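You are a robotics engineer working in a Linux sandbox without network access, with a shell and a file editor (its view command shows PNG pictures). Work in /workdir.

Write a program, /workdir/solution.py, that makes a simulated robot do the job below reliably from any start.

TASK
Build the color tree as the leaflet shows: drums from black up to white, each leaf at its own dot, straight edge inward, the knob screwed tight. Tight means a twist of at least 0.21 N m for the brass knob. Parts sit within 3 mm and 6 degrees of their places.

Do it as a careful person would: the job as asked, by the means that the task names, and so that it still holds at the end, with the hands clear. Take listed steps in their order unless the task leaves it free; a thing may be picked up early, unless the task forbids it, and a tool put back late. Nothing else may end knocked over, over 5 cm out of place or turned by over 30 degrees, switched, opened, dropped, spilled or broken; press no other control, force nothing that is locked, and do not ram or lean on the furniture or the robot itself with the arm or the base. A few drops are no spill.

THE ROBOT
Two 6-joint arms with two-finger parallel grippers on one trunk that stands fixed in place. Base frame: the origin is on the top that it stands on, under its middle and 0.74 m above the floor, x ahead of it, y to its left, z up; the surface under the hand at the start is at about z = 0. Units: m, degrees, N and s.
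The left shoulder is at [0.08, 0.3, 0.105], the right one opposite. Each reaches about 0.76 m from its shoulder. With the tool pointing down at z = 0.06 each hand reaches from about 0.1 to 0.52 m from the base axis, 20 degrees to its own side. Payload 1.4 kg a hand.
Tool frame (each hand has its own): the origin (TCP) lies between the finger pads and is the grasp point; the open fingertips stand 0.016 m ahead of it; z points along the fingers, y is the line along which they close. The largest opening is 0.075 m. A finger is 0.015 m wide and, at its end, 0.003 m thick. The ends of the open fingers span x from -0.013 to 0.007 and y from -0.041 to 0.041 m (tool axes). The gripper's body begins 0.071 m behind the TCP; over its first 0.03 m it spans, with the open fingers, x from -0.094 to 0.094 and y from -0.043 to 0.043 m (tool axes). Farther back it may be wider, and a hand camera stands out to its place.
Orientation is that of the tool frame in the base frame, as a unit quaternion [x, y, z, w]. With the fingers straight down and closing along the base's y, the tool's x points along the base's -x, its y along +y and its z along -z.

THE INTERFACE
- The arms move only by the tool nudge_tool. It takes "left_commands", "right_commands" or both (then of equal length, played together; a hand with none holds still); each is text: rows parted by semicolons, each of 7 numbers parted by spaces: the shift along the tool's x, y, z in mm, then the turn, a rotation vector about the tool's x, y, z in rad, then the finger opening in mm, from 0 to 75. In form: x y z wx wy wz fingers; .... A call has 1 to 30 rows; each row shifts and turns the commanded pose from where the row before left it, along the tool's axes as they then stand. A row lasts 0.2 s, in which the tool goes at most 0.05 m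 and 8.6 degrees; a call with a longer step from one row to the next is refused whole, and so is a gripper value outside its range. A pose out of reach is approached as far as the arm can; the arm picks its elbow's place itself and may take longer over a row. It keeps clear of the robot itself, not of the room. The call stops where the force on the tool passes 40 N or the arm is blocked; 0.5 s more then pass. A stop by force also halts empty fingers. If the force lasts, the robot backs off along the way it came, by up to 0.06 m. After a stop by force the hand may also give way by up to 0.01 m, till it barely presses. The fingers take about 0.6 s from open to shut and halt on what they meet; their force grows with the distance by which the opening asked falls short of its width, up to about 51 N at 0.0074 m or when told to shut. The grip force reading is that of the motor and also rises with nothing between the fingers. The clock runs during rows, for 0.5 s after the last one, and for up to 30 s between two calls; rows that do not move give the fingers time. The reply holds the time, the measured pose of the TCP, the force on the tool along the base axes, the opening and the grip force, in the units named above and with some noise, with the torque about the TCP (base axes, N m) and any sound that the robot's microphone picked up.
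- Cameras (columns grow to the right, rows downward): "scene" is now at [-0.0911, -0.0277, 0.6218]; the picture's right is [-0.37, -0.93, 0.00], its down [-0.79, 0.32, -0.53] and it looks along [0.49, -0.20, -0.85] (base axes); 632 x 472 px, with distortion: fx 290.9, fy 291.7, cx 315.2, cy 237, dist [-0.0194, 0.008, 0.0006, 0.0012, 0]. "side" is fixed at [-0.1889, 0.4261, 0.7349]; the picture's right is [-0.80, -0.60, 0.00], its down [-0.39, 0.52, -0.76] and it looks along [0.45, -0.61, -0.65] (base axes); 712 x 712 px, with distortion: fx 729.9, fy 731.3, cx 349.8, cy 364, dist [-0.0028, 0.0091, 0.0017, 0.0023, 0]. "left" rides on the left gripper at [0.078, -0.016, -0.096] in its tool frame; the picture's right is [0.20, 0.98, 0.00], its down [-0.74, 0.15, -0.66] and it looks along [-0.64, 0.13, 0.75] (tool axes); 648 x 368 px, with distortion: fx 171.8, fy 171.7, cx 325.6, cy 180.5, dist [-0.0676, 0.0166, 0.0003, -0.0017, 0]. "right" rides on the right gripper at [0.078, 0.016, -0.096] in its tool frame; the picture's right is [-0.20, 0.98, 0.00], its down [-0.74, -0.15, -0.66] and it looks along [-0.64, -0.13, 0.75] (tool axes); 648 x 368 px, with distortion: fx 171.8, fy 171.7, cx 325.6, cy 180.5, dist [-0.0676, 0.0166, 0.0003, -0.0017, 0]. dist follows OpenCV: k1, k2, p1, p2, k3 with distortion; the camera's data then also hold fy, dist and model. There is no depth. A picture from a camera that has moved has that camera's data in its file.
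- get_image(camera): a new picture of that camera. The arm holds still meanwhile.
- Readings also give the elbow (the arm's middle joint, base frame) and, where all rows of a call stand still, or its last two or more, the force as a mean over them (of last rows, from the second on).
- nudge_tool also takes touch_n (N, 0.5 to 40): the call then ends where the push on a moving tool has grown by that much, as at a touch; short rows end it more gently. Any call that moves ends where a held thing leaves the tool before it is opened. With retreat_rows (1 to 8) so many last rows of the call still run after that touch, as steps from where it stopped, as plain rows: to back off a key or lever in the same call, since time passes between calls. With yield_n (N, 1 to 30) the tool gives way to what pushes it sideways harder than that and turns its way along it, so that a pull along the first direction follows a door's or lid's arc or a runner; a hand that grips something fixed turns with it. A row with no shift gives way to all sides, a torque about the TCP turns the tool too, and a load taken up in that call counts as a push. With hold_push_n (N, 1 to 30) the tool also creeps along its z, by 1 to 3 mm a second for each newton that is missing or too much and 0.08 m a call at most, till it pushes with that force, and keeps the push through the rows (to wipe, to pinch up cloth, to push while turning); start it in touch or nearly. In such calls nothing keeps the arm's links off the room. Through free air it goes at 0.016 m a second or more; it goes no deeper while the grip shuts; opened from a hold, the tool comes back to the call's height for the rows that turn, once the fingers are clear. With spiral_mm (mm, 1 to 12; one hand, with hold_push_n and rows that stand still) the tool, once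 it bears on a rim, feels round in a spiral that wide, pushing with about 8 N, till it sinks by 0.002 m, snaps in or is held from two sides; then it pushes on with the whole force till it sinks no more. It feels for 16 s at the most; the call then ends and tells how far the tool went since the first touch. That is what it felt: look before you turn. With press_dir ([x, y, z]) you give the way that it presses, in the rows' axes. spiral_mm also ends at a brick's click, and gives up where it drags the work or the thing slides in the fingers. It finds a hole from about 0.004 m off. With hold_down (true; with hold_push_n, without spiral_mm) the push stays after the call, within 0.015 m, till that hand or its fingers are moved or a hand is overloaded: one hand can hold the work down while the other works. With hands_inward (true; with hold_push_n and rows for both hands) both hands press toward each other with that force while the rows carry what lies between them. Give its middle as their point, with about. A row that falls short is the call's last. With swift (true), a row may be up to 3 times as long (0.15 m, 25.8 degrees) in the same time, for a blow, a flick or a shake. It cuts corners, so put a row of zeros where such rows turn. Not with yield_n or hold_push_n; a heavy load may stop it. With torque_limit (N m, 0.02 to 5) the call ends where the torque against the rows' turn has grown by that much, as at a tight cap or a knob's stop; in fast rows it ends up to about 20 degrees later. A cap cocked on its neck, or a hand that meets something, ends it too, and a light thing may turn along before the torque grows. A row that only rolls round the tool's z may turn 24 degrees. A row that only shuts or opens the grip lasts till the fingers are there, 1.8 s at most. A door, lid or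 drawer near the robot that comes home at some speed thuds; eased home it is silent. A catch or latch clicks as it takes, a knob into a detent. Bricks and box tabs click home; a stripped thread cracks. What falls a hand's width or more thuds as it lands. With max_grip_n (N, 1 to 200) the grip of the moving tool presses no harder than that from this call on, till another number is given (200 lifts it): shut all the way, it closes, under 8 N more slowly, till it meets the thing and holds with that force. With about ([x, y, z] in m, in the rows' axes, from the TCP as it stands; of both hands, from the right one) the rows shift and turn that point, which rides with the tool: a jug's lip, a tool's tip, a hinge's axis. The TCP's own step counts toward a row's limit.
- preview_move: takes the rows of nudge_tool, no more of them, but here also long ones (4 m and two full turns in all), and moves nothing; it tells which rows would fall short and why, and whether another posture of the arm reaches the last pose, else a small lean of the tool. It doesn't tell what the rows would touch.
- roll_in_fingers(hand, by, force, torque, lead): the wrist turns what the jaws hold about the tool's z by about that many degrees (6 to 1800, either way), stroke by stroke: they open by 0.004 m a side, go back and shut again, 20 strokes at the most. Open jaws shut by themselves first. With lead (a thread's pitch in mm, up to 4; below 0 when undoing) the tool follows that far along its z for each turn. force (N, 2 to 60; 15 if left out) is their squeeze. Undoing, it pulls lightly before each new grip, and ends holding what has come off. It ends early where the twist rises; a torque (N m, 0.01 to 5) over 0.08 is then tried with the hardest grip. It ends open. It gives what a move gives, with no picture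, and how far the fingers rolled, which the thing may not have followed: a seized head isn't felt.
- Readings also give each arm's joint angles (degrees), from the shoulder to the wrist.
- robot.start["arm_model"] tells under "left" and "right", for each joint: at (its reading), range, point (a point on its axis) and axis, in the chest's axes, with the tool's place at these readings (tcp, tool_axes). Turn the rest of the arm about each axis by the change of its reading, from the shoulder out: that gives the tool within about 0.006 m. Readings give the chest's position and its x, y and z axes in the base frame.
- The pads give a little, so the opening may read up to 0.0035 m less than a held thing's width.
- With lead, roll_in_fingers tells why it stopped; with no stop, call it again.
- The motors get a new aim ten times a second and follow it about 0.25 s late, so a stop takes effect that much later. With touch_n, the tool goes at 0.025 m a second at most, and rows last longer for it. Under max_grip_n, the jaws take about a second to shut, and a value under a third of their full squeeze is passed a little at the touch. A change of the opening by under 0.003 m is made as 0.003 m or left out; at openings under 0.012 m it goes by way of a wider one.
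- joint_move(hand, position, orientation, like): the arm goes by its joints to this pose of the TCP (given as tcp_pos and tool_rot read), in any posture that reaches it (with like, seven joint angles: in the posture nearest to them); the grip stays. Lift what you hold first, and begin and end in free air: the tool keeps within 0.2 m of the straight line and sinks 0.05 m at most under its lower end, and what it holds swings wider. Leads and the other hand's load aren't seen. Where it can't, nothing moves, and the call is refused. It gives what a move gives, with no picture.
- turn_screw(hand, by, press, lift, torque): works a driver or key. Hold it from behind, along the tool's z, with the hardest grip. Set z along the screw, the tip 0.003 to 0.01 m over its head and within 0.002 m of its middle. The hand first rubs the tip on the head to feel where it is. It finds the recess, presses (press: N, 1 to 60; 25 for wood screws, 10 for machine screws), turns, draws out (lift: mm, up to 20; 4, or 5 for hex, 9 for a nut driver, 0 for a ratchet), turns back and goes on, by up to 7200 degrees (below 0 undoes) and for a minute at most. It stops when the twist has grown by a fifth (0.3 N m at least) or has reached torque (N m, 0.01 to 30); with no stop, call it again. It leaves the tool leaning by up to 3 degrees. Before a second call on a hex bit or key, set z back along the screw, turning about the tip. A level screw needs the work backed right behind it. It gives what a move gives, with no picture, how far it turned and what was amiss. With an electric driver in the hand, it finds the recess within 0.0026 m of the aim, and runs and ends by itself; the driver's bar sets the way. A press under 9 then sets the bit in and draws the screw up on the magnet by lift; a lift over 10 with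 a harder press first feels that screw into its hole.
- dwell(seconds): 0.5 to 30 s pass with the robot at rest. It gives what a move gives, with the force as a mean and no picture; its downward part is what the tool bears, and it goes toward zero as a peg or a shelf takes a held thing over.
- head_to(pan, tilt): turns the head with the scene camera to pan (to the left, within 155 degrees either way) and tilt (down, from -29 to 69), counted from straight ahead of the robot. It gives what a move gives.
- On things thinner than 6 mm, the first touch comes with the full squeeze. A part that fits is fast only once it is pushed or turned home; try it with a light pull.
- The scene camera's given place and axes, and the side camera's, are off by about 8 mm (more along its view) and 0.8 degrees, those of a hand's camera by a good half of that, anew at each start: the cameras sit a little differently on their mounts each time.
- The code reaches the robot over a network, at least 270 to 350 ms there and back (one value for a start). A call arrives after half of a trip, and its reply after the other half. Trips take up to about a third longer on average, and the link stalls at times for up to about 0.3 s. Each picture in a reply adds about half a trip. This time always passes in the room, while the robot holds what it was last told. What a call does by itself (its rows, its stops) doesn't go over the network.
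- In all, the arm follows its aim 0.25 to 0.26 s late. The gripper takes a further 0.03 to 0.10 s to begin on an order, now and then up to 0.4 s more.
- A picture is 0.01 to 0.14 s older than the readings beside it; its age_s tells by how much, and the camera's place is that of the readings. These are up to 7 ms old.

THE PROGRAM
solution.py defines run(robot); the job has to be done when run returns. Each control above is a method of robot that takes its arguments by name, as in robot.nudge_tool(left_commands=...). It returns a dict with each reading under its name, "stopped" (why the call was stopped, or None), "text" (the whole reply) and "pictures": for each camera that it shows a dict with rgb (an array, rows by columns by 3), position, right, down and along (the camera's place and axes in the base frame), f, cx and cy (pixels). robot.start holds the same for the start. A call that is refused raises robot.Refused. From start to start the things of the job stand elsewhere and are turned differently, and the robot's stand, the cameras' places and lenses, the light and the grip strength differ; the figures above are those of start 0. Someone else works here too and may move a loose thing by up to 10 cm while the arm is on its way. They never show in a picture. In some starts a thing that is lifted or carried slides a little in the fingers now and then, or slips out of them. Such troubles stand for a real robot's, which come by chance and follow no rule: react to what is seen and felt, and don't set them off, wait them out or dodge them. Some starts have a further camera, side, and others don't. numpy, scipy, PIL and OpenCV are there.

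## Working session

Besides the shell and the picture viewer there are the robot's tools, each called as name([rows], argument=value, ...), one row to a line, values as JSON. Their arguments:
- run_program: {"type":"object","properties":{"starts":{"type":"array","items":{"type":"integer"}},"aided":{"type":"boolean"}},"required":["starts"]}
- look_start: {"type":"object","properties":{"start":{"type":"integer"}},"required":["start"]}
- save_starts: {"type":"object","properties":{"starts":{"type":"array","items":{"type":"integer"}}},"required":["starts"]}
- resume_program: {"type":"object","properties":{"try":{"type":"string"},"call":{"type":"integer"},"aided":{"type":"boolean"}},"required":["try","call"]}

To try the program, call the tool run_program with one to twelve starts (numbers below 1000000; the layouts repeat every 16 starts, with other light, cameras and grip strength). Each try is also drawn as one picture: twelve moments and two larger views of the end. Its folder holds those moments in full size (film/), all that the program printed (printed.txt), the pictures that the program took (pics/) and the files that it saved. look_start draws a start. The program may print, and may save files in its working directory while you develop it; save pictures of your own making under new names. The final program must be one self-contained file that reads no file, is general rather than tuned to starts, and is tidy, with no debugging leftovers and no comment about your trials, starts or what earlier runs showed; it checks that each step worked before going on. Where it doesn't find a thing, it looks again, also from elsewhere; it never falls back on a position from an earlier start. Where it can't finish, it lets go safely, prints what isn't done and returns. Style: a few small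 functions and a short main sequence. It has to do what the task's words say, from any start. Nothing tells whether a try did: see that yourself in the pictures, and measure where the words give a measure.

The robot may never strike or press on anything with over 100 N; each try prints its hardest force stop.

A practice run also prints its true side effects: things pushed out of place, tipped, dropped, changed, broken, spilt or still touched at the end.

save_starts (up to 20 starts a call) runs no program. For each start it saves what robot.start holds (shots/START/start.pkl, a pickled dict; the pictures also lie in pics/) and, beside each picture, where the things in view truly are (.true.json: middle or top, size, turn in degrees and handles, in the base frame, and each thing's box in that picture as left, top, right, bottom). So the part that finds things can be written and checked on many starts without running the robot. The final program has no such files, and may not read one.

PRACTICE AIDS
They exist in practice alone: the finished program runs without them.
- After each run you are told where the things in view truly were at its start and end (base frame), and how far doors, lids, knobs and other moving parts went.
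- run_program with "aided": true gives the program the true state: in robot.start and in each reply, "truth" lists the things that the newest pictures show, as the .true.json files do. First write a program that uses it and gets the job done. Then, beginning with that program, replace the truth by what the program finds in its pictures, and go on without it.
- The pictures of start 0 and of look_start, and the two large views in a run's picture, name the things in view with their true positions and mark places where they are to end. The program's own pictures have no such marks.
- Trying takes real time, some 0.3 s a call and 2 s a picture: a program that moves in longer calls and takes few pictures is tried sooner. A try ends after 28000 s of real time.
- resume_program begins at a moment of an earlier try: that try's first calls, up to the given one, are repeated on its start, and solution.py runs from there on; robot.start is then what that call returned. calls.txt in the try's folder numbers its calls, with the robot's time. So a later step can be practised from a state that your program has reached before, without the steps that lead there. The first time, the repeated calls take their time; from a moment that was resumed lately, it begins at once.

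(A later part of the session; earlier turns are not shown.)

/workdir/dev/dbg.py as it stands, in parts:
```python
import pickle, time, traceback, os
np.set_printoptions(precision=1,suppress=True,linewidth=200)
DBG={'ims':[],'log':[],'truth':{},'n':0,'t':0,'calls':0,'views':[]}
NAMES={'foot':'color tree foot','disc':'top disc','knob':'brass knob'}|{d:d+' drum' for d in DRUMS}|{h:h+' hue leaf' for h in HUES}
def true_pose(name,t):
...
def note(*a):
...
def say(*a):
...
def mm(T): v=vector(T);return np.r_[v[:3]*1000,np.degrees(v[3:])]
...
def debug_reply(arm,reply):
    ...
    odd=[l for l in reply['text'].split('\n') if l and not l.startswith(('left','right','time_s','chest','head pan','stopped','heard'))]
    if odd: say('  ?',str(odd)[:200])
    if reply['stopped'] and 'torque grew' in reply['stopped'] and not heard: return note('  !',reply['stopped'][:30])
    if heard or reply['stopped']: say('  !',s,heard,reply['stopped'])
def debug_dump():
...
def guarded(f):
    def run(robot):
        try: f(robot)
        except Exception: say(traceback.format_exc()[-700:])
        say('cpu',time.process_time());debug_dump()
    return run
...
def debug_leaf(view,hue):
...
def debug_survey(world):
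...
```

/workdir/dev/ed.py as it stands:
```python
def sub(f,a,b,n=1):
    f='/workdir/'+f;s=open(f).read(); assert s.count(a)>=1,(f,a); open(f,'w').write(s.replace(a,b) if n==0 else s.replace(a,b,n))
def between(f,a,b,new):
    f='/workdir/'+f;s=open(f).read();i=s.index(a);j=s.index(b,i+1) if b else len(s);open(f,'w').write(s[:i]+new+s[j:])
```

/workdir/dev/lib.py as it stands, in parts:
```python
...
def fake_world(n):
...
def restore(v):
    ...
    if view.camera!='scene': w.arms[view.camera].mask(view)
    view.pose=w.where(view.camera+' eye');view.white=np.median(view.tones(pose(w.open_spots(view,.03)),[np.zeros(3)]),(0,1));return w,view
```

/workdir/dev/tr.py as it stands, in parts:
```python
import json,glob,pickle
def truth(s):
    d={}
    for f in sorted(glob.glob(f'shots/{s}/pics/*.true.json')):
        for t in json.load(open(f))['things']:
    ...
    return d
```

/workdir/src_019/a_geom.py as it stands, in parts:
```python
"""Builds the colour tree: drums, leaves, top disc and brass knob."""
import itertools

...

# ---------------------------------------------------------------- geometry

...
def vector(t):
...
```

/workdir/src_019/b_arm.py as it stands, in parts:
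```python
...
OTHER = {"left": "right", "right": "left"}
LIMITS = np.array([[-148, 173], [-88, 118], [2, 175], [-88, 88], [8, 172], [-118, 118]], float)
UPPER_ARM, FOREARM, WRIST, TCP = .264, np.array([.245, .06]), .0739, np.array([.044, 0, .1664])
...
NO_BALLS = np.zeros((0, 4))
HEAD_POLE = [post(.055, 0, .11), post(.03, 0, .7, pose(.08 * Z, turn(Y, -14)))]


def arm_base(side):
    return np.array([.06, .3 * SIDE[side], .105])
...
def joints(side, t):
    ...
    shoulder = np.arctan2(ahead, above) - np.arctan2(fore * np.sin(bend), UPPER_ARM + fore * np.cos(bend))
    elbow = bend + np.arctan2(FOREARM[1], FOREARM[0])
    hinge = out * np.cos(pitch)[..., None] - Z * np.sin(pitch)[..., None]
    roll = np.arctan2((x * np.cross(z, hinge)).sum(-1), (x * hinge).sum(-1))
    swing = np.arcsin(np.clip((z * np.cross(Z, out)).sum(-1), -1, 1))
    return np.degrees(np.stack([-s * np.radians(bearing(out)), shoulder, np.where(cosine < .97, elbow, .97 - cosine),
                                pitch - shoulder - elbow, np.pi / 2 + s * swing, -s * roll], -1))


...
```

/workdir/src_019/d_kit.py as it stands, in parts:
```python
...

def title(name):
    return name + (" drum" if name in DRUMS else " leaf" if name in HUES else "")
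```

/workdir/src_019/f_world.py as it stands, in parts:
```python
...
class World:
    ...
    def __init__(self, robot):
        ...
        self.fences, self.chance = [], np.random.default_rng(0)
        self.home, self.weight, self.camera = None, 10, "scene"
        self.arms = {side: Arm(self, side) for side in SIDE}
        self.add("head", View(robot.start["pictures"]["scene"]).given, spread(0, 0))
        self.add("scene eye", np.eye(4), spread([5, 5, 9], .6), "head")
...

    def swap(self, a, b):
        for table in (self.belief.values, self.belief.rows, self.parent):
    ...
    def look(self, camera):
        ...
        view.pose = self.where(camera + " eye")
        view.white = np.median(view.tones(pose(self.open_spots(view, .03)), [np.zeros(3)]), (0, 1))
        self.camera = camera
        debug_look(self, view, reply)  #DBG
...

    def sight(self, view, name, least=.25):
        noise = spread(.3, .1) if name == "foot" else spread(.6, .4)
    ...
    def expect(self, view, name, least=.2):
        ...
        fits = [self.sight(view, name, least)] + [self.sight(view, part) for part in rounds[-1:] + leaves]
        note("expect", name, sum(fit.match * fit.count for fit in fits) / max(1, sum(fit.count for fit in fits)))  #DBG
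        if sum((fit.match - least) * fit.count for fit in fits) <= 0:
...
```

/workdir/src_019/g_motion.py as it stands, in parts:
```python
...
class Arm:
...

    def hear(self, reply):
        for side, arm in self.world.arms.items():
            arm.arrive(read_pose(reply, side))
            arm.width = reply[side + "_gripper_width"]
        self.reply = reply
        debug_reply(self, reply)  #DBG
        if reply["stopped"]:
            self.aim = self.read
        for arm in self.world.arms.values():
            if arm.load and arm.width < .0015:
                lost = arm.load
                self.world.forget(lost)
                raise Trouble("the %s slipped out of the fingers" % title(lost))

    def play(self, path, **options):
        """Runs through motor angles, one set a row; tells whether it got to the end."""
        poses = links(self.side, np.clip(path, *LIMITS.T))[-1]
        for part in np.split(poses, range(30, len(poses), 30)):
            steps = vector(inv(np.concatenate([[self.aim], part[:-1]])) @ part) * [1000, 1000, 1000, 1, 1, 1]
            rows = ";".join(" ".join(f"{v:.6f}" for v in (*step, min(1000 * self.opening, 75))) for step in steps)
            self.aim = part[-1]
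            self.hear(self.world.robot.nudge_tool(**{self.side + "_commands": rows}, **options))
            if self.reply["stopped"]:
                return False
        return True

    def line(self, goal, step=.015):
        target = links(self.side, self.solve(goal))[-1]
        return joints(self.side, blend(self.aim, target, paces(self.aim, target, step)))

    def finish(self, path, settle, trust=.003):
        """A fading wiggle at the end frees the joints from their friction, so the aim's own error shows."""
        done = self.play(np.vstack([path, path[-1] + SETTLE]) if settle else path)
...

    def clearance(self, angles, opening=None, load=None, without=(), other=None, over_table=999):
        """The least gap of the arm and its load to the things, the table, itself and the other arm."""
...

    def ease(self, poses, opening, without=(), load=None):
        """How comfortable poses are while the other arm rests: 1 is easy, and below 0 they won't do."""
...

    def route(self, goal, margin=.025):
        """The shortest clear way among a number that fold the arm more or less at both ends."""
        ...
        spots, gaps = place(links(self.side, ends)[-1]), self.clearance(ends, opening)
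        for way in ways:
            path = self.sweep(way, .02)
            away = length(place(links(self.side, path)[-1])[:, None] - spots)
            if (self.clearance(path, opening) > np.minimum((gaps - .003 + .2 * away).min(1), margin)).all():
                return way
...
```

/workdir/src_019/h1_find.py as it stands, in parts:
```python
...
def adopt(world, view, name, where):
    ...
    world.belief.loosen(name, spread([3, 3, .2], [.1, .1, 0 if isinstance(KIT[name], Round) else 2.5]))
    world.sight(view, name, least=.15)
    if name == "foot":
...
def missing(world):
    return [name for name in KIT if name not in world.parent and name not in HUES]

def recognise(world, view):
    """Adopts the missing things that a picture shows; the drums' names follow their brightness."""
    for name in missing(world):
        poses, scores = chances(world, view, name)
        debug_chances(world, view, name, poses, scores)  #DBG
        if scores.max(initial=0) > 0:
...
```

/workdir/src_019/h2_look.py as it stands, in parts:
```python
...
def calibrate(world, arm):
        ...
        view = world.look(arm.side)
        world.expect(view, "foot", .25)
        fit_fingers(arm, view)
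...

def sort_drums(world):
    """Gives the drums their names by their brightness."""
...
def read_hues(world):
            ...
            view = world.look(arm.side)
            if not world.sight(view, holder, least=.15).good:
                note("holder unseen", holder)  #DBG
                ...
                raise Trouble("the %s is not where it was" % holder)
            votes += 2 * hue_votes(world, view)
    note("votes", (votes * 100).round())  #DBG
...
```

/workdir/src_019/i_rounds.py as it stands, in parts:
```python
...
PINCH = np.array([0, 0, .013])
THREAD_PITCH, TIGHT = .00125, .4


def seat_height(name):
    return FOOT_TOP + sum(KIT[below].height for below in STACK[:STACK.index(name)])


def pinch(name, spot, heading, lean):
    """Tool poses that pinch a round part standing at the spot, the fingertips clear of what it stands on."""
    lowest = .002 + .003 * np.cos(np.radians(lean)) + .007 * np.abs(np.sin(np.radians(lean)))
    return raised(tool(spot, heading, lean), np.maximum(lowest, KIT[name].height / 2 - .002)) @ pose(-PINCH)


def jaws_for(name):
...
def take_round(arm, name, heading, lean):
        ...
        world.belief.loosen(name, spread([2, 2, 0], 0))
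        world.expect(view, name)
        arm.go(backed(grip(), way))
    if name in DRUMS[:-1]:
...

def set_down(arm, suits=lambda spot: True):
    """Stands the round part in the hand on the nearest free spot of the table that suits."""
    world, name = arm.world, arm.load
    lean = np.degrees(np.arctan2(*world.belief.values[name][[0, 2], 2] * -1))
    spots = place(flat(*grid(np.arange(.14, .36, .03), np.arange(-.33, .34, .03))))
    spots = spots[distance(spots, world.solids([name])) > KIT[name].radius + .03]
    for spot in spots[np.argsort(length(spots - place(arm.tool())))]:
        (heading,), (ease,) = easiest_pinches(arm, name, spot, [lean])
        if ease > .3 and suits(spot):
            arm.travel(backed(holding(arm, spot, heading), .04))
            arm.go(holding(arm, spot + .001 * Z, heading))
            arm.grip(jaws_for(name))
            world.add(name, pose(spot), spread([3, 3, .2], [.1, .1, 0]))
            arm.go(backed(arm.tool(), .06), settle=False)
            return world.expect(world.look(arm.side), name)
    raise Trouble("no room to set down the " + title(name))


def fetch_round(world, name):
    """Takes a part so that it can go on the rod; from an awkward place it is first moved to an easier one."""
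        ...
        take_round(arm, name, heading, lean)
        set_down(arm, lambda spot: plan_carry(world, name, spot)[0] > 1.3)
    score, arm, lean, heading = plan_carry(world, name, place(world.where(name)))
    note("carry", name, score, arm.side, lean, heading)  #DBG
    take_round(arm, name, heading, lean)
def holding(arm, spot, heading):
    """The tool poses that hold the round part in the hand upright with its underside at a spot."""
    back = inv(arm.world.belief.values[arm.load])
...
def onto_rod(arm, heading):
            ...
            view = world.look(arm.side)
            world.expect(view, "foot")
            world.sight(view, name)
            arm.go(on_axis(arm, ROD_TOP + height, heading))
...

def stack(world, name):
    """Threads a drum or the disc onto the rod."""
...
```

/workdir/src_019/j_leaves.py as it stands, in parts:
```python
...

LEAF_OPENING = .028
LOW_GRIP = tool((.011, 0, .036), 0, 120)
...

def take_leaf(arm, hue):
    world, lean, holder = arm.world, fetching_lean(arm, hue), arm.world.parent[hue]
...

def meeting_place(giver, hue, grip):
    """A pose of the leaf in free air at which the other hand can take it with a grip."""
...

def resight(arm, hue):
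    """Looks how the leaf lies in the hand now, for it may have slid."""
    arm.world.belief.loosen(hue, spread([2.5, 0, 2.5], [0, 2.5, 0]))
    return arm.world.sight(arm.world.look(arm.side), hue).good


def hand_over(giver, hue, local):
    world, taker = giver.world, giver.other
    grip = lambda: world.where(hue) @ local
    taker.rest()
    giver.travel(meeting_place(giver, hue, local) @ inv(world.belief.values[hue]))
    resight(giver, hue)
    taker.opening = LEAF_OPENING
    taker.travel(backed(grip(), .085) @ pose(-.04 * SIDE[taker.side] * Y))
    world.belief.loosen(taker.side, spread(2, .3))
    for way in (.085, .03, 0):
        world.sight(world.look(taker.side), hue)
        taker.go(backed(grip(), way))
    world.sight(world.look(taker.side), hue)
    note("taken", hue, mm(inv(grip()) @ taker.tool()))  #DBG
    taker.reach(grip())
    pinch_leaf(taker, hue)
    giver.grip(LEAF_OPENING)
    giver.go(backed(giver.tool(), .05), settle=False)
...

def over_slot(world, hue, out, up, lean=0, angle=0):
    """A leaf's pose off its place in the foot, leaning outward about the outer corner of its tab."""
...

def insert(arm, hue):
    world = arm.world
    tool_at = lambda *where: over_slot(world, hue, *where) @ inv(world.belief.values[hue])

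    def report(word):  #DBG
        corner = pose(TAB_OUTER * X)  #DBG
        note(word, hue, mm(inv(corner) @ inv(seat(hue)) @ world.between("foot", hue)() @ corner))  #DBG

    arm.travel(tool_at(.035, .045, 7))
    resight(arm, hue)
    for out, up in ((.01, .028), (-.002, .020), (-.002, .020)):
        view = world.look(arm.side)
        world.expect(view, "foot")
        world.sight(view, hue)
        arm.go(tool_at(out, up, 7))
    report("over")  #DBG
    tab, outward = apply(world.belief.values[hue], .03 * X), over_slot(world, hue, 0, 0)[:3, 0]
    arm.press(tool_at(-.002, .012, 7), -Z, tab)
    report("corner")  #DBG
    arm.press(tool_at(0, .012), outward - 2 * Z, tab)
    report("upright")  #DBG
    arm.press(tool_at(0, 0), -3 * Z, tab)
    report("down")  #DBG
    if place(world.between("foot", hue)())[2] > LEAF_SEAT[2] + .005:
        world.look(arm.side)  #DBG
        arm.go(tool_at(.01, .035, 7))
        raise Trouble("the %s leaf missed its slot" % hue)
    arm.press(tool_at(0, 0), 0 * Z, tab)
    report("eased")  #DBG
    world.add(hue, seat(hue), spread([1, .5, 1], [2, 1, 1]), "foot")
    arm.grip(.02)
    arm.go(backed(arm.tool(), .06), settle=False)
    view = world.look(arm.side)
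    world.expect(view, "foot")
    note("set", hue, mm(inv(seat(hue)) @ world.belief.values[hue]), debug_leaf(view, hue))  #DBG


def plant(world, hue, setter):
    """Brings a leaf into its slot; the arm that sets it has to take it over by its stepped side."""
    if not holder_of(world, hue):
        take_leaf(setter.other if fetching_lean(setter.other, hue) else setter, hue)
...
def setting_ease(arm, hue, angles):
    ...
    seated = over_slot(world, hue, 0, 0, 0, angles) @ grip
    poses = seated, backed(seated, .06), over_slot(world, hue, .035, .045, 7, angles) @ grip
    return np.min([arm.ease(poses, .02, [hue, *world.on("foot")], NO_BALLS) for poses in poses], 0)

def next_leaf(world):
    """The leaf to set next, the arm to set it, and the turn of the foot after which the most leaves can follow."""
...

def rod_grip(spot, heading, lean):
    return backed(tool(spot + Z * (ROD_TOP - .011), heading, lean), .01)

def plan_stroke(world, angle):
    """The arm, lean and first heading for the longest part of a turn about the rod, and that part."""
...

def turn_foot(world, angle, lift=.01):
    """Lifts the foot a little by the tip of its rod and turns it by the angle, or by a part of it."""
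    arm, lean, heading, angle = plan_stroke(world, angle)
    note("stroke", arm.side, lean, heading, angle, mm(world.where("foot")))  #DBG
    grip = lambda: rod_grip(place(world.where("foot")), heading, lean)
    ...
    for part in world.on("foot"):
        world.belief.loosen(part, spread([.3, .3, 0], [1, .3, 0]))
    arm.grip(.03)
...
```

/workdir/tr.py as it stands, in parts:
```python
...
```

```bash
cd /workdir/dev; sed -i "s#f='/workdir/'+f;#f='/workdir/'+(f if '/' in f else 'src/'+f+'.py');#" ed.py; python3 - <<'EOF'
from ed import *
# ---- kinematics
sub('b_arm','[-88, 118], [2, 175]','[-88, 118], [20, 175]')
sub('b_arm','''    elbow = bend + np.arctan2(FOREARM[1], FOREARM[0])
''','''    elbow = bend + np.arctan2(FOREARM[1], FOREARM[0]) - np.maximum(cosine - 1, 0)
''')
sub('b_arm','''    return np.degrees(np.stack([-s * np.radians(bearing(out)), shoulder, np.where(cosine < .97, elbow, .97 - cosine),
                                pitch - shoulder - elbow, np.pi / 2 + s * swing, -s * roll], -1))''','''    return np.degrees(np.stack([-s * np.radians(bearing(out)), shoulder, elbow, pitch - shoulder - elbow,
                                np.pi / 2 + s * swing, -s * roll], -1))''')
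sub('b_arm','''pose(.08 * Z, turn(Y, -14)))]
''','''pose(.08 * Z, turn(Y, -14)))]
STANDS = HEAD_POLE + [solid for y in (.3, -.3) for solid in (block((.005, y - .115, 0), (.125, y + .115, .058)),
                                                             post(.06, 0, .145, pose((.06, y, 0))))]
''')
# ---- world
sub('f_world','''        self.home, self.weight, self.camera = None, 10, "scene"
''','''        self.home, self.weight, self.camera = None, 10, "scene"
        self.wariness, self.retakes, self.tight = 0, dict.fromkeys(HUES, 0), False
''')
sub('f_world','''    def swap(self''','''    def lose(self, name):
        """A round part that leaves the fingers on the rod slides down it; anything else has to be looked for."""
        if name in STACK and self.known("foot") and length(place(self.between("foot", name)())[:2]) < .006:
            self.add(name, pose(Z * landing(name)), spread([.5, .5, 3 if name == "knob" else 1], .5), "foot")
        else:
            self.forget(name)

    def swap(self''')
sub('f_world','''        view.white = np.median(view.tones(pose(self.open_spots(view, .03)), [np.zeros(3)]), (0, 1))
''','''        table = pose(self.open_spots(view, .03))
        view.white = np.median(view.tones(table, [np.zeros(3)]) if len(table) else view.tone, (0, 1))
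''')
between('f_world','    def sight(self','        note("expect"','''    def sight(self, view, name, least=.15):
        noise = spread(.3, .1) if name == "foot" else spread(.6, .4)
        return self.measure(view, name, self.outline(view, name, self.where(name)), noise, least)

    def expect(self, view, name, least=.15):
        """Sights a thing that has to be there, with the parts on it, and forgets its place if it is not."""
        rounds = [part for part in STACK if self.parent.get(part) == name]
        leaves = [part for part in HUES if self.parent.get(part) == name]
        fits = [self.sight(view, part, least) for part in [name] + rounds[-1:] + leaves]
''')
sub('d_kit','''def title(name):''','''def seat_height(name):
    return FOOT_TOP + sum(KIT[below].height for below in STACK[:STACK.index(name)])


def landing(name):
    """The height at which a part comes to rest on the rod; the knob is caught by its thread."""
    return ROD_TOP - .006 if name == "knob" else seat_height(name)


def title(name):''')
# ---- motion
between('g_motion','    def hear(self','    def line(self','''    def hear(self, reply):
        """Takes in a reply; where the robot has shied from itself, the next plans keep farther off."""
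        for side, arm in self.world.arms.items():
            arm.arrive(read_pose(reply, side))
            arm.width = reply[side + "_gripper_width"]
        debug_reply(self, reply)  #DBG
        barred = "out of reach" in reply["text"]
        if reply["stopped"] or barred:
            self.aim = self.read
        for arm in self.world.arms.values():
            if arm.load and arm.width < .0015:
                lost = arm.load
                self.world.lose(lost)
                raise Trouble("the %s slipped out of the fingers" % title(lost))
        if barred:
            self.world.wariness += np.clip(self.gap_to_robot(*self.body()), 0, .02)
            raise Trouble("the %s arm cannot get there" % self.side)

    def play(self, path, **options):
        """Runs through motor angles, one set a row; tells whether it got to the end."""
        poses = links(self.side, np.clip(path, *LIMITS.T))[-1]
        for part in np.split(poses, range(30, len(poses), 30)):
            steps = vector(inv(np.concatenate([[self.aim], part[:-1]])) @ part) * [1000, 1000, 1000, 1, 1, 1]
            rows = ";".join(" ".join(f"{v:.6f}" for v in (*step, min(1000 * self.opening, 75))) for step in steps)
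            reply = self.world.robot.nudge_tool(**{self.side + "_commands": rows}, **options)
            self.aim = part[-1]
            self.hear(reply)
            if reply["stopped"]:
                return False
        return True

''')
sub('g_motion','settle, trust=.003):','settle, trust=.008):')
between('g_motion','    def clearance(self','    def ease(self','''    def gap_to_robot(self, centres, radii, other=None):
        """The least gap of the arm's balls to the stands, its own upper arm and the other arm."""
        stout = radii + .012 * (radii > .025)
        gaps = [(distance(centres, STANDS) - stout)[..., 8:].min(-1), ball_gap(centres, stout, *self.other.body(other)),
                ball_gap(centres[..., 13:, :], stout[13:], centres[..., 2:5, :], radii[2:5])]
        return np.min(gaps, 0) - self.world.wariness

    def clearance(self, angles, opening=None, load=None, without=(), other=None, over_table=999):
        """The least gap of the arm and its load to the things, the table and the robot."""
        if load is None:
            load = carried(self.load, self.world.belief.values[self.load]) if self.load else NO_BALLS
        centres, radii = self.body(angles, opening, load)
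        gaps = distance(centres, self.world.solids([*without, self.load]) + self.world.fences)
        gaps = np.minimum(gaps, np.where(np.arange(len(radii)) < over_table, centres[..., 2], 1))
        return np.minimum((gaps - radii)[..., 2:].min(-1), self.gap_to_robot(centres, radii, other))

''')
sub('g_motion','def route(self, goal, margin=.025):','def route(self, goal):')
sub('g_motion','''        for way in ways:
''','''        for margin, way in itertools.product((.025, .01), ways):
''')
sub('g_motion','(gaps - .003 + .2 * away)','(gaps - .003 + 8 * margin * away)')
# ---- looking
sub('h1_find','world.sight(view, name, least=.15)','world.sight(view, name)')
sub('h2_look','world.expect(view, "foot", .25)','world.expect(view, "foot")')
between('h2_look','            if not world.sight(view, holder','            votes += 2','''            if not world.sight(view, holder).good:
                world.forget(holder)
                raise Trouble("the %s is not where it was" % holder)
''')
sub('h2_look','''def sort_drums(world):''','''def confirm(world, name):
    """Makes sure that a part is where it is believed to be, by one of the first few views."""
    if not any(world.sight(view, name).good for view in itertools.islice(views_nearest_first(world), 5)):
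        world.forget(name)
        raise Trouble("the %s is not in its place" % title(name))


def sort_drums(world):''')
# ---- rounds
between('i_rounds','def seat_height(name):','def pinch(name','')
sub('i_rounds','        world.expect(view, name)\n','        world.expect(view, name, .2)\n')
between('i_rounds','def set_down(arm','def fetch_round','''def set_down(arm, suits=lambda spot: True):
    """Stands the part in the hand on the nearest free spot of the table that suits."""
    world, name = arm.world, arm.load
    spots = place(flat(*grid(np.arange(.14, .36, .03), np.arange(-.33, .34, .03))))
    spots = spots[distance(spots, world.solids([name])) > .05]
    opening = arm.width + .02
    for spot in spots[np.argsort(length(spots - place(arm.tool())))]:
        poses = holding(arm, spot + .001 * Z, arm.facing(spot) + np.array([0, 20, -20, 40, -40, 60, -60]))
        ease = np.minimum(arm.ease(poses, opening, [name], NO_BALLS), arm.ease(backed(poses, .04), opening))
        if ease.max() > .3 and suits(spot):
            arm.travel(backed(poses[ease.argmax()], .04))
            arm.go(poses[ease.argmax()])
            world.add(name, flat(*spot[:2], yaw(world.where(name))), spread([3, 3, .2], [.1, .1, 0]))
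            arm.grip(opening)
            return arm.go(backed(arm.tool(), .06), settle=False)
    raise Trouble("no room to set down the " + title(name))


''')
sub('i_rounds','''        set_down(arm, lambda spot: plan_carry(world, name, spot)[0] > 1.3)
''','''        set_down(arm, lambda spot: plan_carry(world, name, spot)[0] > 1.3)
        confirm(world, name)
''')
sub('i_rounds','"""The tool poses that hold the round part in the hand','"""The tool poses that hold the part in the hand')
between('i_rounds','def stack(world, name):',None,'''def thread(arm):
    """Threads the part in the hand onto the rod and lets it go as low as the hand can."""
    world, name = arm.world, arm.load
    headings = easy_headings(arm, lambda headings: on_axis(arm, ROD_TOP, headings))
    heading = headings.mean() if len(headings) else arm.facing(place(world.where("foot")))
    onto_rod(arm, heading)
    lowest = ROD_TOP - .065 / np.cos(np.radians(180 - tilt(arm.tool()))) - KIT[name].height / 2
    arm.go(on_axis(arm, max(lowest, landing(name)) + .001, heading), settle=name == "knob", step=.008)
    note("low", name, mm(world.between("foot", name)()))  #DBG
    world.add(name, pose(Z * landing(name)), spread([.5, .5, 1], .5), "foot")
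    arm.grip(2 * KIT[name].radius + .012)
    arm.go(raised(arm.tool(), ROD_TOP + .04 - place(arm.tool())[2]), settle=False)
    world.camera = arm.side


def stack(world, name):
    """Brings a drum, the disc or the knob onto the rod."""
    if not world.parent[name]:
        fetch_round(world, name)
    if holder_of(world, name):
        thread(holder_of(world, name))
    confirm(world, name)


def plan_stroke(world, grip, angle):
    """The free arm, lean and first heading for the longest part of a turn about the rod, and that part."""
    plans = []
    for arm, lean in itertools.product(world.arms.values(), range(20, 46, 5)):
        easy = easy_headings(arm, lambda headings: grip(headings, lean))
        if len(easy) > 2 and not arm.load:
            part = np.clip(angle, -np.ptp(easy), np.ptp(easy))
            far = length(place(world.where("foot")) - arm_base(arm.side))
            score = abs(part) + .1 * np.ptp(easy) - .2 * lean - 200 * far
            plans.append((score, arm, lean, easy.mean() - part / 2, part))
    if not plans:
        raise Trouble("no arm can work at the rod's tip")
    return max(plans, key=lambda plan: plan[0])[1:]


def twist(arm, grip, headings):
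    """One stroke on the knob, and back with open fingers; tells whether the knob gave way all along."""
    world = arm.world
    arm.reach(grip(headings[0]))
    arm.grip(0)
    if abs(arm.width - 2 * KIT["knob"].radius + .0015) > .003:
        raise Trouble("the fingers missed the knob")
    path = arm.straining(grip(headings), -1.5 * Z, PINCH)
    free = arm.play(np.vstack([path, path[-1:]]), torque_limit=TIGHT) or arm.width < .027
    reached = headings[0] + wrap(bearing(np.cross(arm.tool()[:3, 1], Z)) - headings[0])
    sunk = min(THREAD_PITCH * (headings[0] - reached) / 360, height_on_rod(world, "knob") - seat_height("knob"))
    world.belief.values["knob"] = raised(world.belief.values["knob"], -sunk)
    world.belief.loosen("knob", spread([0, 0, .2], 0))
    arm.press(grip(reached), 0 * Z)
    arm.grip(KNOB_OPENING)
    arm.finish(arm.solve(grip(np.linspace(reached, headings[0], 15))), True)
    note("twist", free, headings[0] - reached, height_on_rod(world, "knob") * 1000, mm(inv(grip(headings[0])) @ arm.tool()))  #DBG
    return free, headings[0] - reached


def tighten(world):
    """Turns the knob, grip after grip, till it holds against the twist twice running."""
    knob_grip = lambda headings, lean: pinch("knob", place(world.where("knob")), headings, lean)
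    arm, lean, heading, swing = plan_stroke(world, knob_grip, -90)
    grip, headings = lambda headings: knob_grip(headings, lean), np.linspace(heading, heading + swing, 19)
    say("tighten", arm.side, lean, heading, swing)  #DBG
    arm.other.rest()
    arm.opening = KNOB_OPENING
    arm.travel(raised(grip(heading), .03))
    world.expect(world.look(arm.side), "foot")
    arm.go(grip(heading))
    world.expect(world.look(arm.side), "foot")
    stops = 0
    for _ in range(int(-9 * 360 / swing)):
        before = yaw(world.where("foot"))
        free, turned = twist(arm, grip, headings)
        world.belief.loosen("foot", spread([.5, .5, 0], [0, 0, 5]))
        view = world.look(arm.side)
        world.expect(view, "foot")
        dragged = wrap(before - yaw(world.where("foot")))
        stops = 0 if free and dragged < 3 else stops + 1 if turned - dragged < 30 else 1
        note("stroke", _, free, turned, dragged, stops, view.truth.get("brass knob"))  #DBG
        if stops >= 2:
            say("tight", _, free, turned, dragged, height_on_rod(world, "knob") * 1000)  #DBG
            world.tight = True
            return arm.go(raised(arm.tool(), .03), settle=False)
    raise Trouble("the knob does not get tight")


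''')
sub('i_rounds','THREAD_PITCH, TIGHT = .00125, .4','THREAD_PITCH, TIGHT, KNOB_OPENING = .00125, .4, .045')
# ---- leaves
between('j_leaves','def take_leaf(arm','def meeting_place','''def close_in(arm, hue, local, ways):
    """Comes to a grip on a leaf in steps, with a look before and after each, and shuts the fingers."""
    world = arm.world
    for way in [*ways, None]:
        view = world.look(arm.side)
        if world.parent[hue] in KIT:
            world.expect(view, world.parent[hue])
        else:
            world.sight(view, hue)
        if way is not None:
            arm.go(backed(world.where(hue) @ local, way))
    note("grip", hue, mm(inv(world.where(hue) @ local) @ arm.tool()))  #DBG
    arm.reach(world.where(hue) @ local)
    pinch_leaf(arm, hue)


def take_leaf(arm, hue, local):
    """Draws a leaf out of the slot in which it stands."""
    arm.other.rest()
    arm.opening = LEAF_OPENING
    arm.travel(arm.world.where(hue) @ local @ pose((.02, 0, -.065)))
    close_in(arm, hue, local, (.035, 0))
    arm.go(raised(arm.tool(), .035), settle=False, step=.008)
    arm.go(pose(.02 * Z - .05 * unit(arm.tool()[:3, 2] * [1, 1, 0])) @ arm.tool(), settle=False)


''')
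between('j_leaves','def resight(arm','def over_slot','''def resight(arm, hue):
    """Looks how the leaf lies in the hand now, for it may have slid."""
    arm.world.belief.loosen(hue, spread([2.5, 0, 2.5], [0, 2.5, 0]))
    for camera in ("scene", arm.side):
        arm.world.sight(arm.world.look(camera), hue, .2)


def hand_over(giver, hue, local):
    world, taker = giver.world, giver.other
    taker.rest()
    giver.travel(meeting_place(giver, hue, local) @ inv(world.belief.values[hue]))
    resight(giver, hue)
    taker.opening = LEAF_OPENING
    taker.travel(backed(world.where(hue) @ local, .085) @ pose(-.04 * SIDE[taker.side] * Y))
    world.belief.loosen(taker.side, spread(2, .3))
    close_in(taker, hue, local, (.085, .03, 0))
    giver.grip(LEAF_OPENING)
    giver.go(backed(giver.tool(), .05), settle=False)
    world.sight(world.look(giver.side), hue)
    giver.rest()


''')
between('j_leaves','def insert(arm','# ------','''def insert(arm, hue):
    """The tab's outer corner goes in first and feels for the slot's end; then the leaf is righted and sunk."""
    world = arm.world
    tool_at = lambda *where: over_slot(world, hue, *where) @ inv(world.belief.values[hue])
    corner = lambda: apply(inv(seat(hue)) @ world.between("foot", hue)(), TAB_OUTER * X) - TAB_OUTER * X

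    def report(word):  #DBG
        corner = pose(TAB_OUTER * X)  #DBG
        note(word, hue, mm(inv(corner) @ inv(seat(hue)) @ world.between("foot", hue)() @ corner))  #DBG

    arm.other.rest()
    arm.travel(tool_at(.035, .045, LEAN_IN))
    resight(arm, hue)
    for out, up in ((.01, .028), (-.002, .020), (-.002, .020)):
        view = world.look(arm.side)
        world.expect(view, "foot")
        world.sight(view, hue)
        arm.go(tool_at(out, up, LEAN_IN))
    report("over")  #DBG
    tab, outward = apply(world.belief.values[hue], .03 * X), over_slot(world, hue, 0, 0)[:3, 0]
    arm.press(tool_at(-.002, .011, LEAN_IN), -.5 * Z, tab)
    report("corner")  #DBG
    arm.press(tool_at(.002, .011, LEAN_IN), outward - .5 * Z, tab)
    report("slid")  #DBG
    out = np.clip(corner()[0] - .001, -.002, .006)
    arm.press(tool_at(out, .011), .5 * outward - 2 * Z, tab)
    report("upright")  #DBG
    arm.press(tool_at(out, 0), -3 * Z, tab)
    report("down")  #DBG
    if corner()[2] > .005:
        world.look(arm.side)  #DBG
        arm.go(tool_at(.01, .035, LEAN_IN))
        raise Trouble("the %s leaf missed its slot" % hue)
    arm.press(tool_at(out, min(corner()[2], 0)), 0 * Z, tab)
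    report("eased")  #DBG
    world.add(hue, seat(hue), spread([1, .4, 2], [2.5, 3.5, .7]), "foot")
    arm.grip(.02)
    arm.go(backed(arm.tool(), .06), settle=False)
    view = world.look(arm.side)
    world.expect(view, "foot")
    note("set", hue, misfit(world, hue) * 1000, mm(inv(seat(hue)) @ world.belief.values[hue]), debug_leaf(view, hue))  #DBG


def by_stepped_side(arm):
    return apply(inv(arm.world.belief.values[arm.load]), -.1 * Z)[0] > .05


def plant(world, hue, setter):
    """Brings a leaf into its slot; the arm that sets it has to hold it by its stepped side."""
    if world.parent[hue] == "foot":
        say("retake", hue, misfit(world, hue) * 1000)  #DBG
        world.retakes[hue] += 1
        take_leaf(setter, hue, outer_grip(hue))
    elif not holder_of(world, hue):
        arm = setter.other if fetching_lean(setter.other, hue) else setter
        take_leaf(arm, hue, top_grip(fetching_lean(arm, hue)))
    if setter.load and not by_stepped_side(setter) or setter.other.load and by_stepped_side(setter.other):
        hand_over(holder_of(world, hue), hue, LOW_GRIP)
        return
    if not setter.load:
        hand_over(setter.other, hue, outer_grip(hue))
    insert(setter, hue)


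def misfit(world, hue):
    """How far the middle of a leaf in the foot stands from its place, across the table."""
    middle = KIT[hue].corners.max(0) / 2
    return length((apply(world.belief.values[hue], middle) - apply(seat(hue), middle))[:2])


def leaves_to_set(world):
    """The leaves that are not yet in the foot or lean in it, in the leaflet's steps; one in a hand comes first."""
    due = lambda hue: world.parent[hue] != "foot" or misfit(world, hue) > .0022 and world.retakes[hue] < 2
    steps = [[hue for hue in HUES if holder_of(world, hue)]] + [list(filter(due, step)) for step in LEAF_STEPS]
    return [step for step in steps if step]


''')
sub('j_leaves','LEAF_OPENING = .028','LEAF_OPENING, LEAN_IN = .028, 8')
between('j_leaves','def next_leaf(world):','def rod_grip','''def gets_directly(arm, hue):
    """Whether an arm can get a leaf by its stepped side with no more than one handover."""
    holder = holder_of(arm.world, hue)
    if holder:
        return (holder is arm) == by_stepped_side(holder)
    return arm.world.parent[hue] == "foot" or fetching_lean(arm.other, hue)


def next_leaf(world):
    """The leaf to set next, the arm to set it, and the turn of the foot after which the most leaves can follow."""
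    angles, steps, options = np.arange(-180, 180, 4), leaves_to_set(world), {}
    for hue in itertools.chain(*steps):
        eases = {arm: setting_ease(arm, hue, angles) for arm in world.arms.values()}
        eases = {arm: np.where(angles, np.minimum(np.roll(ease, 2), np.roll(ease, -2)).clip(None, ease), ease)
                 for arm, ease in eases.items()}
        direct = {arm: ease for arm, ease in eases.items() if gets_directly(arm, hue)}
        options[hue] = {arm: ease for arm, ease in direct.items() if ease.max() > .3} or direct and eases
    score, going = -np.abs(angles) / 300, True
    best = {hue: np.max([*eases.values(), angles * 0], 0) for hue, eases in options.items()}
    for step in steps:
        score = score + going * sum((best[hue] > .15) * (1 + .3 * best[hue]) for hue in step)
        going = going & np.all([best[hue] > .15 for hue in step], 0)
    index = np.argmax(score + 99 * ((angles == 0) & (score > 1)))
    hue = max(steps[0], key=lambda hue: best[hue][index])
    if best[hue][index] <= .15:
        raise Trouble("no arm can set the %s leaf" % hue)
    return hue, max(options[hue], key=lambda arm: options[hue][arm][index]), angles[index]


''')
between('j_leaves','def plan_stroke(world, angle)','def turn_foot','')
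sub('j_leaves','''    arm, lean, heading, angle = plan_stroke(world, angle)
''','''    arm, lean, heading, angle = plan_stroke(world, lambda *way: rod_grip(place(world.where("foot")), *way), angle)
''')
sub('j_leaves','spread([.3, .3, 0], [1, .3, 0])','spread([.3, .3, 0], [1.5, .5, 0])')
sub('j_leaves','over_slot(world, hue, .035, .045, 7, angles)','over_slot(world, hue, .035, .045, LEAN_IN, angles)')
EOF
cat > ../src/z_main.py <<'EOF'
# ---------------------------------------------------------------- the job

FURNISHINGS = ["foot", "leaflet", *HOLDERS]


def back_off(world):
    """Opens each empty hand and draws it back from whatever it is near."""
    for arm in world.arms.values():
        if not arm.load and arm.clearance(arm.angles) < .015:
            with contextlib.suppress(Trouble):
                arm.grip(max(arm.opening, min(arm.width + .015, .075)))
                arm.go(backed(arm.tool(), .05), settle=False)


def persist(world, step, *arguments, needs=KIT):
    """Does a step; after trouble it backs off, looks for what is lost, and goes on from what then holds."""
    world.wariness = 0
    for tries_left in range(5, -1, -1):
        try:
            search(world, needs, views_nearest_first(world))
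            return step(world, *arguments)
        except (Trouble, world.robot.Refused) as trouble:
            say("TROUBLE", str(trouble)[:90])  #DBG
            back_off(world)
            if not tries_left:
                raise Defeat(trouble)


def raise_hands(world):
    for arm in world.arms.values():
        arm.go(tool(place(arm.tool()) * [1, 1, 0] + .24 * Z, arm.facing(place(arm.tool())), 35), False, .03)


def survey(world):
    persist(world, raise_hands, needs=[])
    name_leaves(world, np.eye(len(HUES)))
    persist(world, lambda world: search(world, FURNISHINGS, itertools.chain(scene_views(world), hand_views(world))), needs=[])
    for arm in world.arms.values():
        persist(world, calibrate, arm, needs=FURNISHINGS)
    persist(world, read_hues, needs=FURNISHINGS)
    persist(world, sort_drums)


def leaf_step(world):
    """Sets the next leaf, or turns the foot toward where it can be set."""
    hue, setter, angle = next_leaf(world)
    note("next", hue, setter.side, angle)  #DBG
    if angle:
        turn_foot(world, angle)
    else:
        plant(world, hue, setter)


def set_leaves(world):
    for _ in range(50):
        if not leaves_to_set(world):
            return
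        persist(world, leaf_step)
    raise Defeat("the leaves do not all go in")


def clear_hands(world):
    for arm in world.arms.values():
        if arm.load:
            set_down(arm)
    for arm in world.arms.values():
        arm.rest()


def report(world):
    undone = ["the %s is not in its place" % title(name) for name in [*STACK, *HUES]
              if world.parent.get(name) != "foot" or name in HUES and misfit(world, name) > .003]
    undone += [] if world.tight else ["the knob is not tight"]
    print("Not done: " + "; ".join(undone) if undone else "The colour tree is built.")


def run(robot):
    world = World(robot)
    try:
        survey(world)
        note("surveyed", debug_survey(world))  #DBG
        for drum in DRUMS:
            persist(world, stack, drum)
        set_leaves(world)
        persist(world, stack, "disc")
        persist(world, stack, "knob")
        persist(world, tighten)
    except Defeat as defeat:
        print("Giving up:", defeat)
    with contextlib.suppress(Defeat):
        persist(world, clear_hands, needs=[])
    debug_end(world)  #DBG
    report(world)
EOF
cd ..; sed -i 's/^import itertools/import contextlib\nimport itertools/' src/a_geom.py; cat dev/t25.py; tail -12 dev/dbg.py | cut -c1-200; cat dev/full.py
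```

```text
exec(open('/workdir/dev/lib.py').read())
for n in map(int,sys.argv[1:]):
    t=time.time();w=fake_world(n);out=f'{n} '
    for name in STACK:
        s,a,l,h=plan_carry(w,name,place(w.where(name)))
        if s>0: out+=f' {a.side[0]}{l}'
        else:
            leans=np.arange(-30,46,5);e=np.array([easiest_pinches(a,name,place(w.where(name)),leans)[1] for a in w.arms.values()])
            out+=f' X{e.max():.2f}@{leans[e.max(0).argmax()]}'
        if name in DRUMS: w.add(name,pose(Z*seat_height(name)),spread(1,1),'foot')
    out+=' | '
    try:
      while set(HUES)-set(w.on('foot')):
        hue,a,ang=next_leaf(w)
        if ang:
            arm,lean,h,part=plan_stroke(w,ang);w.belief.values['foot']=w.where('foot')@flat(0,0,part);out+=f'({arm.side[0]}{part:.0f})'
            continue
        lean=fetching_lean(a.other,hue);g=a.other if lean else a;out+=f' {hue[:2]}{a.side[0].upper()}{lean or "DD"}'
        w.add(hue,inv(top_grip(fetching_lean(g,hue))),spread(1,1),g.side)
        if not lean: meeting_place(g,hue,LOW_GRIP);w.add(hue,inv(LOW_GRIP),spread(1,1),a.other.side)
        meeting_place(a.other,hue,outer_grip(hue))
        w.add(hue,seat(hue),spread(1,1),'foot')
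    except Trouble as e: out+=str(e)
    print(out,f'{time.time()-t:.0f}s',flush=True)
    if not len(scores): DBG['chance']=(-9,-9,np.zeros(3));return note('  find',name,'nothing')
    b=scores.argmax();far=length(place(poses)-place(poses[b]))>(.035 if isinstance(KIT[name],Round) else .1)
    DBG['chance']=(scores[b],scores[far].max(initial=-9),place(poses[b]));DBG.setdefault('chances',[]).append((name,*DBG['chance']))
    note('  find',name,f'{scores[b]:.2f} next {scores[far].max(initial=-9):.2f}',place(poses[b])*1000,yaw(poses[b]).round())
def debug_leaf(view,hue):
    t,f=view.truth.get(NAMES[hue]),view.truth.get(NAMES['foot'])
    if not t or not f: return ''
    F=true_pose('foot',f);F[2,3]=0
    return f"true {mm(inv(F@seat(hue))@true_pose(hue,t))[[0,1,2,5]]} tilt {t[4]}"
def debug_survey(world):
    lay=min(LAYOUTS,key=lambda l:length(np.array(l['color tree foot'][:2])-place(world.where('foot'))[:2]))
    return np.array([length(place(world.where(n))[:2]-place(true_pose(n,lay[NAMES[n]]))[:2])*1000 for n in NAMES]).round()
run=guarded(run)
```

```bash
cd /workdir/dev; python3 - <<'EOF'
from ed import *
sub('i_rounds','    world.camera = arm.side\n','')
sub('j_leaves','''    if setter.load and not by_stepped_side(setter) or setter.other.load and by_stepped_side(setter.other):
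        hand_over(holder_of(world, hue), hue, LOW_GRIP)
        return
''','''    if not gets_directly(setter, hue):
        return hand_over(holder_of(world, hue), hue, LOW_GRIP)
''')
between('j_leaves','def gets_directly','def next_leaf','')
between('j_leaves','def by_stepped_side','def plant','''def gets_directly(arm, hue):
    """Whether an arm can get a leaf by its stepped side with no more than one handover."""
    world, holder = arm.world, holder_of(arm.world, hue)
    if holder:
        by_stepped_side = apply(inv(world.belief.values[hue]), -.1 * Z)[0] > .05
        return (holder is arm) == by_stepped_side
    return world.parent[hue] == "foot" or fetching_lean(arm.other, hue)


''')
between('z_main','def raise_hands','    for arm in world.arms.values():\n        persist(world, calibrate','''def first_look(world):
    for arm in world.arms.values():
        arm.go(tool(place(arm.tool()) * [1, 1, 0] + .24 * Z, arm.facing(place(arm.tool())), 35), False, .03)
    name_leaves(world, np.eye(len(HUES)))
    search(world, FURNISHINGS, scene_views(world))


def survey(world):
    persist(world, first_look, needs=[])
''')
sub('h1_find','if name not in world.parent and name not in HUES]','if name not in world.parent]')
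sub('h1_find','''    for name in missing(world):
        poses''','''    for name in missing(world):
        if name in HUES: continue  #DBG
        poses''')
sub('dev/dbg.py','run=guarded(run)','''def debug_end(world):
    view=world.look('scene')
    say('believed',{h[:2]:round(misfit(world,h)*1000,1) for h in HUES if world.parent.get(h)=='foot'},'retakes',sum(world.retakes.values()))
    T=DBG['truth']
    if T:
        F=true_pose('foot',T[NAMES['foot']]);F[2,3]=0
        say('true',{h[:2]:round(1000*length(apply(inv(F@seat(h)),np.array(T[NAMES[h]][:3]))-KIT[h].corners.max(0)/2),1) for h in HUES},[T[NAMES[n]][2] for n in STACK])
run=guarded(run)''')
sub('dev/dbg.py',"np.set_printoptions(precision=1,","np.set_printoptions(legacy='1.25',precision=1,")
sub('dev/dbg.py',"say(traceback.format_exc()[-700:])","say(traceback.format_exc()[-450:])")
sub('dev/dbg.py',"say('cpu',time.process_time());","note('cpu',time.process_time());")
sub('dev/dbg.py',"if odd: say('  ?',str(odd)[:200])","if odd: say('  ?',str(odd)[60:160],(place(arm.read)*1000).round())")
sub('dev/dbg.py',"say('  !',s,heard,reply['stopped'])","say('  !',s,heard,str(reply['stopped'])[:70])")
sub('dev/lib.py',"np.median(view.tones(pose(w.open_spots(view,.03)),[np.zeros(3)]),(0,1));return","np.median(view.tones(pose(w.open_spots(view,.03)),[np.zeros(3)]) if len(w.open_spots(view,.03)) else view.tone,(0,1));return")
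EOF
cat > t25.py <<'EOF'
from lib import *
def rounds(w,names):
    out=''
    for name in names:
        s,a,l,h=plan_carry(w,name,place(w.where(name)))
        if s>0: out+=f' {a.side[0]}{l}:{easiest_pinches(a,name,place(w.where(name)),[l])[1][0]:.1f}'
        else:
            leans=np.arange(-30,66,5);e=np.array([easiest_pinches(a,name,place(w.where(name)),leans)[1] for a in w.arms.values()])
            out+=f' X{e.max():.2f}@{"lr"[e.max(1).argmax()]}{leans[e.max(0).argmax()]}'
        w.add(name,pose(Z*landing(name)),spread(1,1),'foot')
    return out
for n in map(int,sys.argv[1:]):
    t=time.time();w=fake_world(n);out=f'{n} '+rounds(w,DRUMS)+' | '
    try:
      while leaves_to_set(w):
        hue,a,ang=next_leaf(w)
        if ang:
            arm,lean,h,part=plan_stroke(w,lambda *way:rod_grip(place(w.where("foot")),*way),ang);w.belief.values['foot']=w.where('foot')@flat(0,0,part);out+=f'({arm.side[0]}{part:.0f})'
            continue
        lean=fetching_lean(a.other,hue);g=a.other if lean else a;out+=f' {hue[:2]}{a.side[0].upper()}{lean or "DD"}'
        w.add(hue,inv(top_grip(fetching_lean(g,hue))),spread(1,1),g.side)
        if not lean: meeting_place(g,hue,LOW_GRIP);w.add(hue,inv(LOW_GRIP),spread(1,1),a.other.side)
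        meeting_place(a.other,hue,outer_grip(hue))
        w.add(hue,seat(hue),spread(1,1),'foot')
      out+=' |'+rounds(w,['disc','knob'])
      arm,lean,h,part=plan_stroke(w,lambda hs,l:pinch('knob',place(w.where('knob')),hs,l),-90);out+=f' T{arm.side[0]}{lean},{part}'
    except Trouble as e: out+=str(e)
    print(out,f'{time.time()-t:.0f}s',flush=True)
EOF
cd ..; (python3 dev/t25.py 0 1 2 3 4 5 6 7 > v/o1.txt 2>&1 & python3 dev/t25.py 8 9 10 11 12 13 14 15 > v/o2.txt 2>&1; wait); cat v/o1.txt v/o2.txt | cut -c1-240 | head -30
```

```text
0  r35:0.9 l40:0.8 r25:0.9 r20:0.9 | (r-120) grL35 teL35(r-76) blL35 puL35(r-120)(r-56) yeL35 reL35 orL35(r36) piL35 | r20:1.0 r30:1.0 Tr20,-90.0 9s
1  l40:1.0 r40:0.9 X0.36@r-30 r30:1.0 |  grR35(l-88) blR65 teL35 puR35(l-130)(l-44) yeR35 piL35 reR35(l-36) orL35 | l25:0.9 l30:0.9 Tl30,-90.0 10s
2  r30:0.9 r40:1.0 r25:0.9 r25:1.0 |  grR35(r-130) teL35 blL35 puR35(r130) yeL35 reL35 orL35(r36) piL35 | r35:0.4 r30:0.9 Tr25,-90.0 8s
3  r20:0.2 X-0.03@l10 X0.31@r-15 l45:0.5 | (r40) blL35(r44) teL35(r-130)(r-40) grR35 yeR35(r80) puL55 piL35 reR35(r-130) orL35 | l20:0.5 X0.07@r-30 Tr25,-90.0 10s
4  l40:0.9 r40:0.9 l30:1.0 r25:1.0 |  grR35(r-112) blR65 teL35 puR35(r88) yeL65 orL35(r104) piL35 reR35 | l30:0.9 r30:0.4 Tr30,-90.0 9s
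5  r40:0.8 r40:0.8 r20:0.8 r25:0.9 |  blL35(r68) teL35 grL65(r-20) puR35(r130) yeR35 reL45 orL35(r36) piL35 | X0.83@r-20 r30:0.2 Tr25,-90.0 9s
6  l40:1.0 l40:0.9 l35:0.5 r30:1.0 |  grR35(r-120) blL35 teL35 puR35(r112) yeR35 orL35(r88) piL35 reR35 | l30:1.0 X-0.33@r-30 Tr40,-90.0 8s
7  r40:1.0 l40:0.9 r20:0.8 r25:1.0 | (r-130) grL45 teL35(r-68) blL35 puL35(r-130)(r-48) yeL35 reL35 orL35(r36) piL35 | r20:1.0 r30:0.4 Tr20,-90.0 8s
8  r30:0.8 r35:0.9 r20:0.7 r25:1.0 |  teL35(r-16) blL35(r-130) grR35(r-130) yeLDD puR35(r24) orL35(r88) piL35(r84) reR35 | r45:0.2 r30:0.9 Tr20,-90.0 10s
9  l40:1.0 l40:0.9 l45:0.4 r25:1.0 | (r128) blL35 teL35(r96) grR35 yeL45(r130) puL55 piL35 reR35(r-32) orL35 | r20:0.9 r30:0.7 Tr30,-90.0 9s
10  r30:0.9 l40:0.9 r25:1.0 l45:0.5 | (r60) blL35(r44) teL35(r48) grLDD(r40) yeL35(r110)(r28) puL45 piL35(r-84) reLDD orL35 | r25:0.3 r30:0.7 Tr30,-90.0 9s
11  l40:1.0 l35:0.9 r30:1.0 r30:1.0 |  teL35(r36) grR35(r-80) blL35 puR35(r-130)(r-16) yeR35 piL35 reR35(r-32) orL35 | r45:0.4 r30:1.0 Tr30,-90.0 9s
12  r30:0.9 l40:1.0 X0.89@r-15 r25:1.0 |  grL55(r-88) teL35 blL35(r60) yeL35(r110)(r48) puL35 piL35(r-84) reL35 orL35 | r20:0.6 r30:1.0 Tr25,-90.0 9s
13  X0.27@r0 r25:0.9 r25:1.0 l25:1.0 | (r-52) grL55(r-48) teL35(r-44) blL35(r-44) puL35(r130)(r36) yeL35(r44) orL35(r44) reL45(r44) piL35 | l20:0.9 r30:0.5 Tr20,-90.0 11s
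14  l40:1.0 X0.18@l-5 l20:0.9 l20:0.9 |  blR35 teL35(l104) grR35 yeR35(l-124) puR35 piR35(l-92) reR35 orR35 | l15:0.5 l30:1.0 Tl20,-90.0 8s
15  X0.71@r-20 l40:0.9 r15:0.2 l35:0.2 | (r-16) blL35(r44) teL35(r44) grL45(r32) yeL35(r-110) puL35(r110) orL35(r52) reL35(r44) piL35 | r40:0.3 r15:0.2 Tr25,-90.0 9sTraceback (most recent call last):
  File "<stdin>", line 35, in <module>
  File "/workdir/dev/ed.py", line 2, in sub
    f='/workdir/'+(f if '/' in f else 'src/'+f+'.py');s=open(f).read(); assert s.count(a)>=1,(f,a); open(f,'w').write(s.replace(a,b) if n==0 else s.replace(a,b,n))
                                                                               ^^^^^^^^^^^^^
AssertionError: ('/workdir/dev/dbg.py', 'run=guarded(run)')
```

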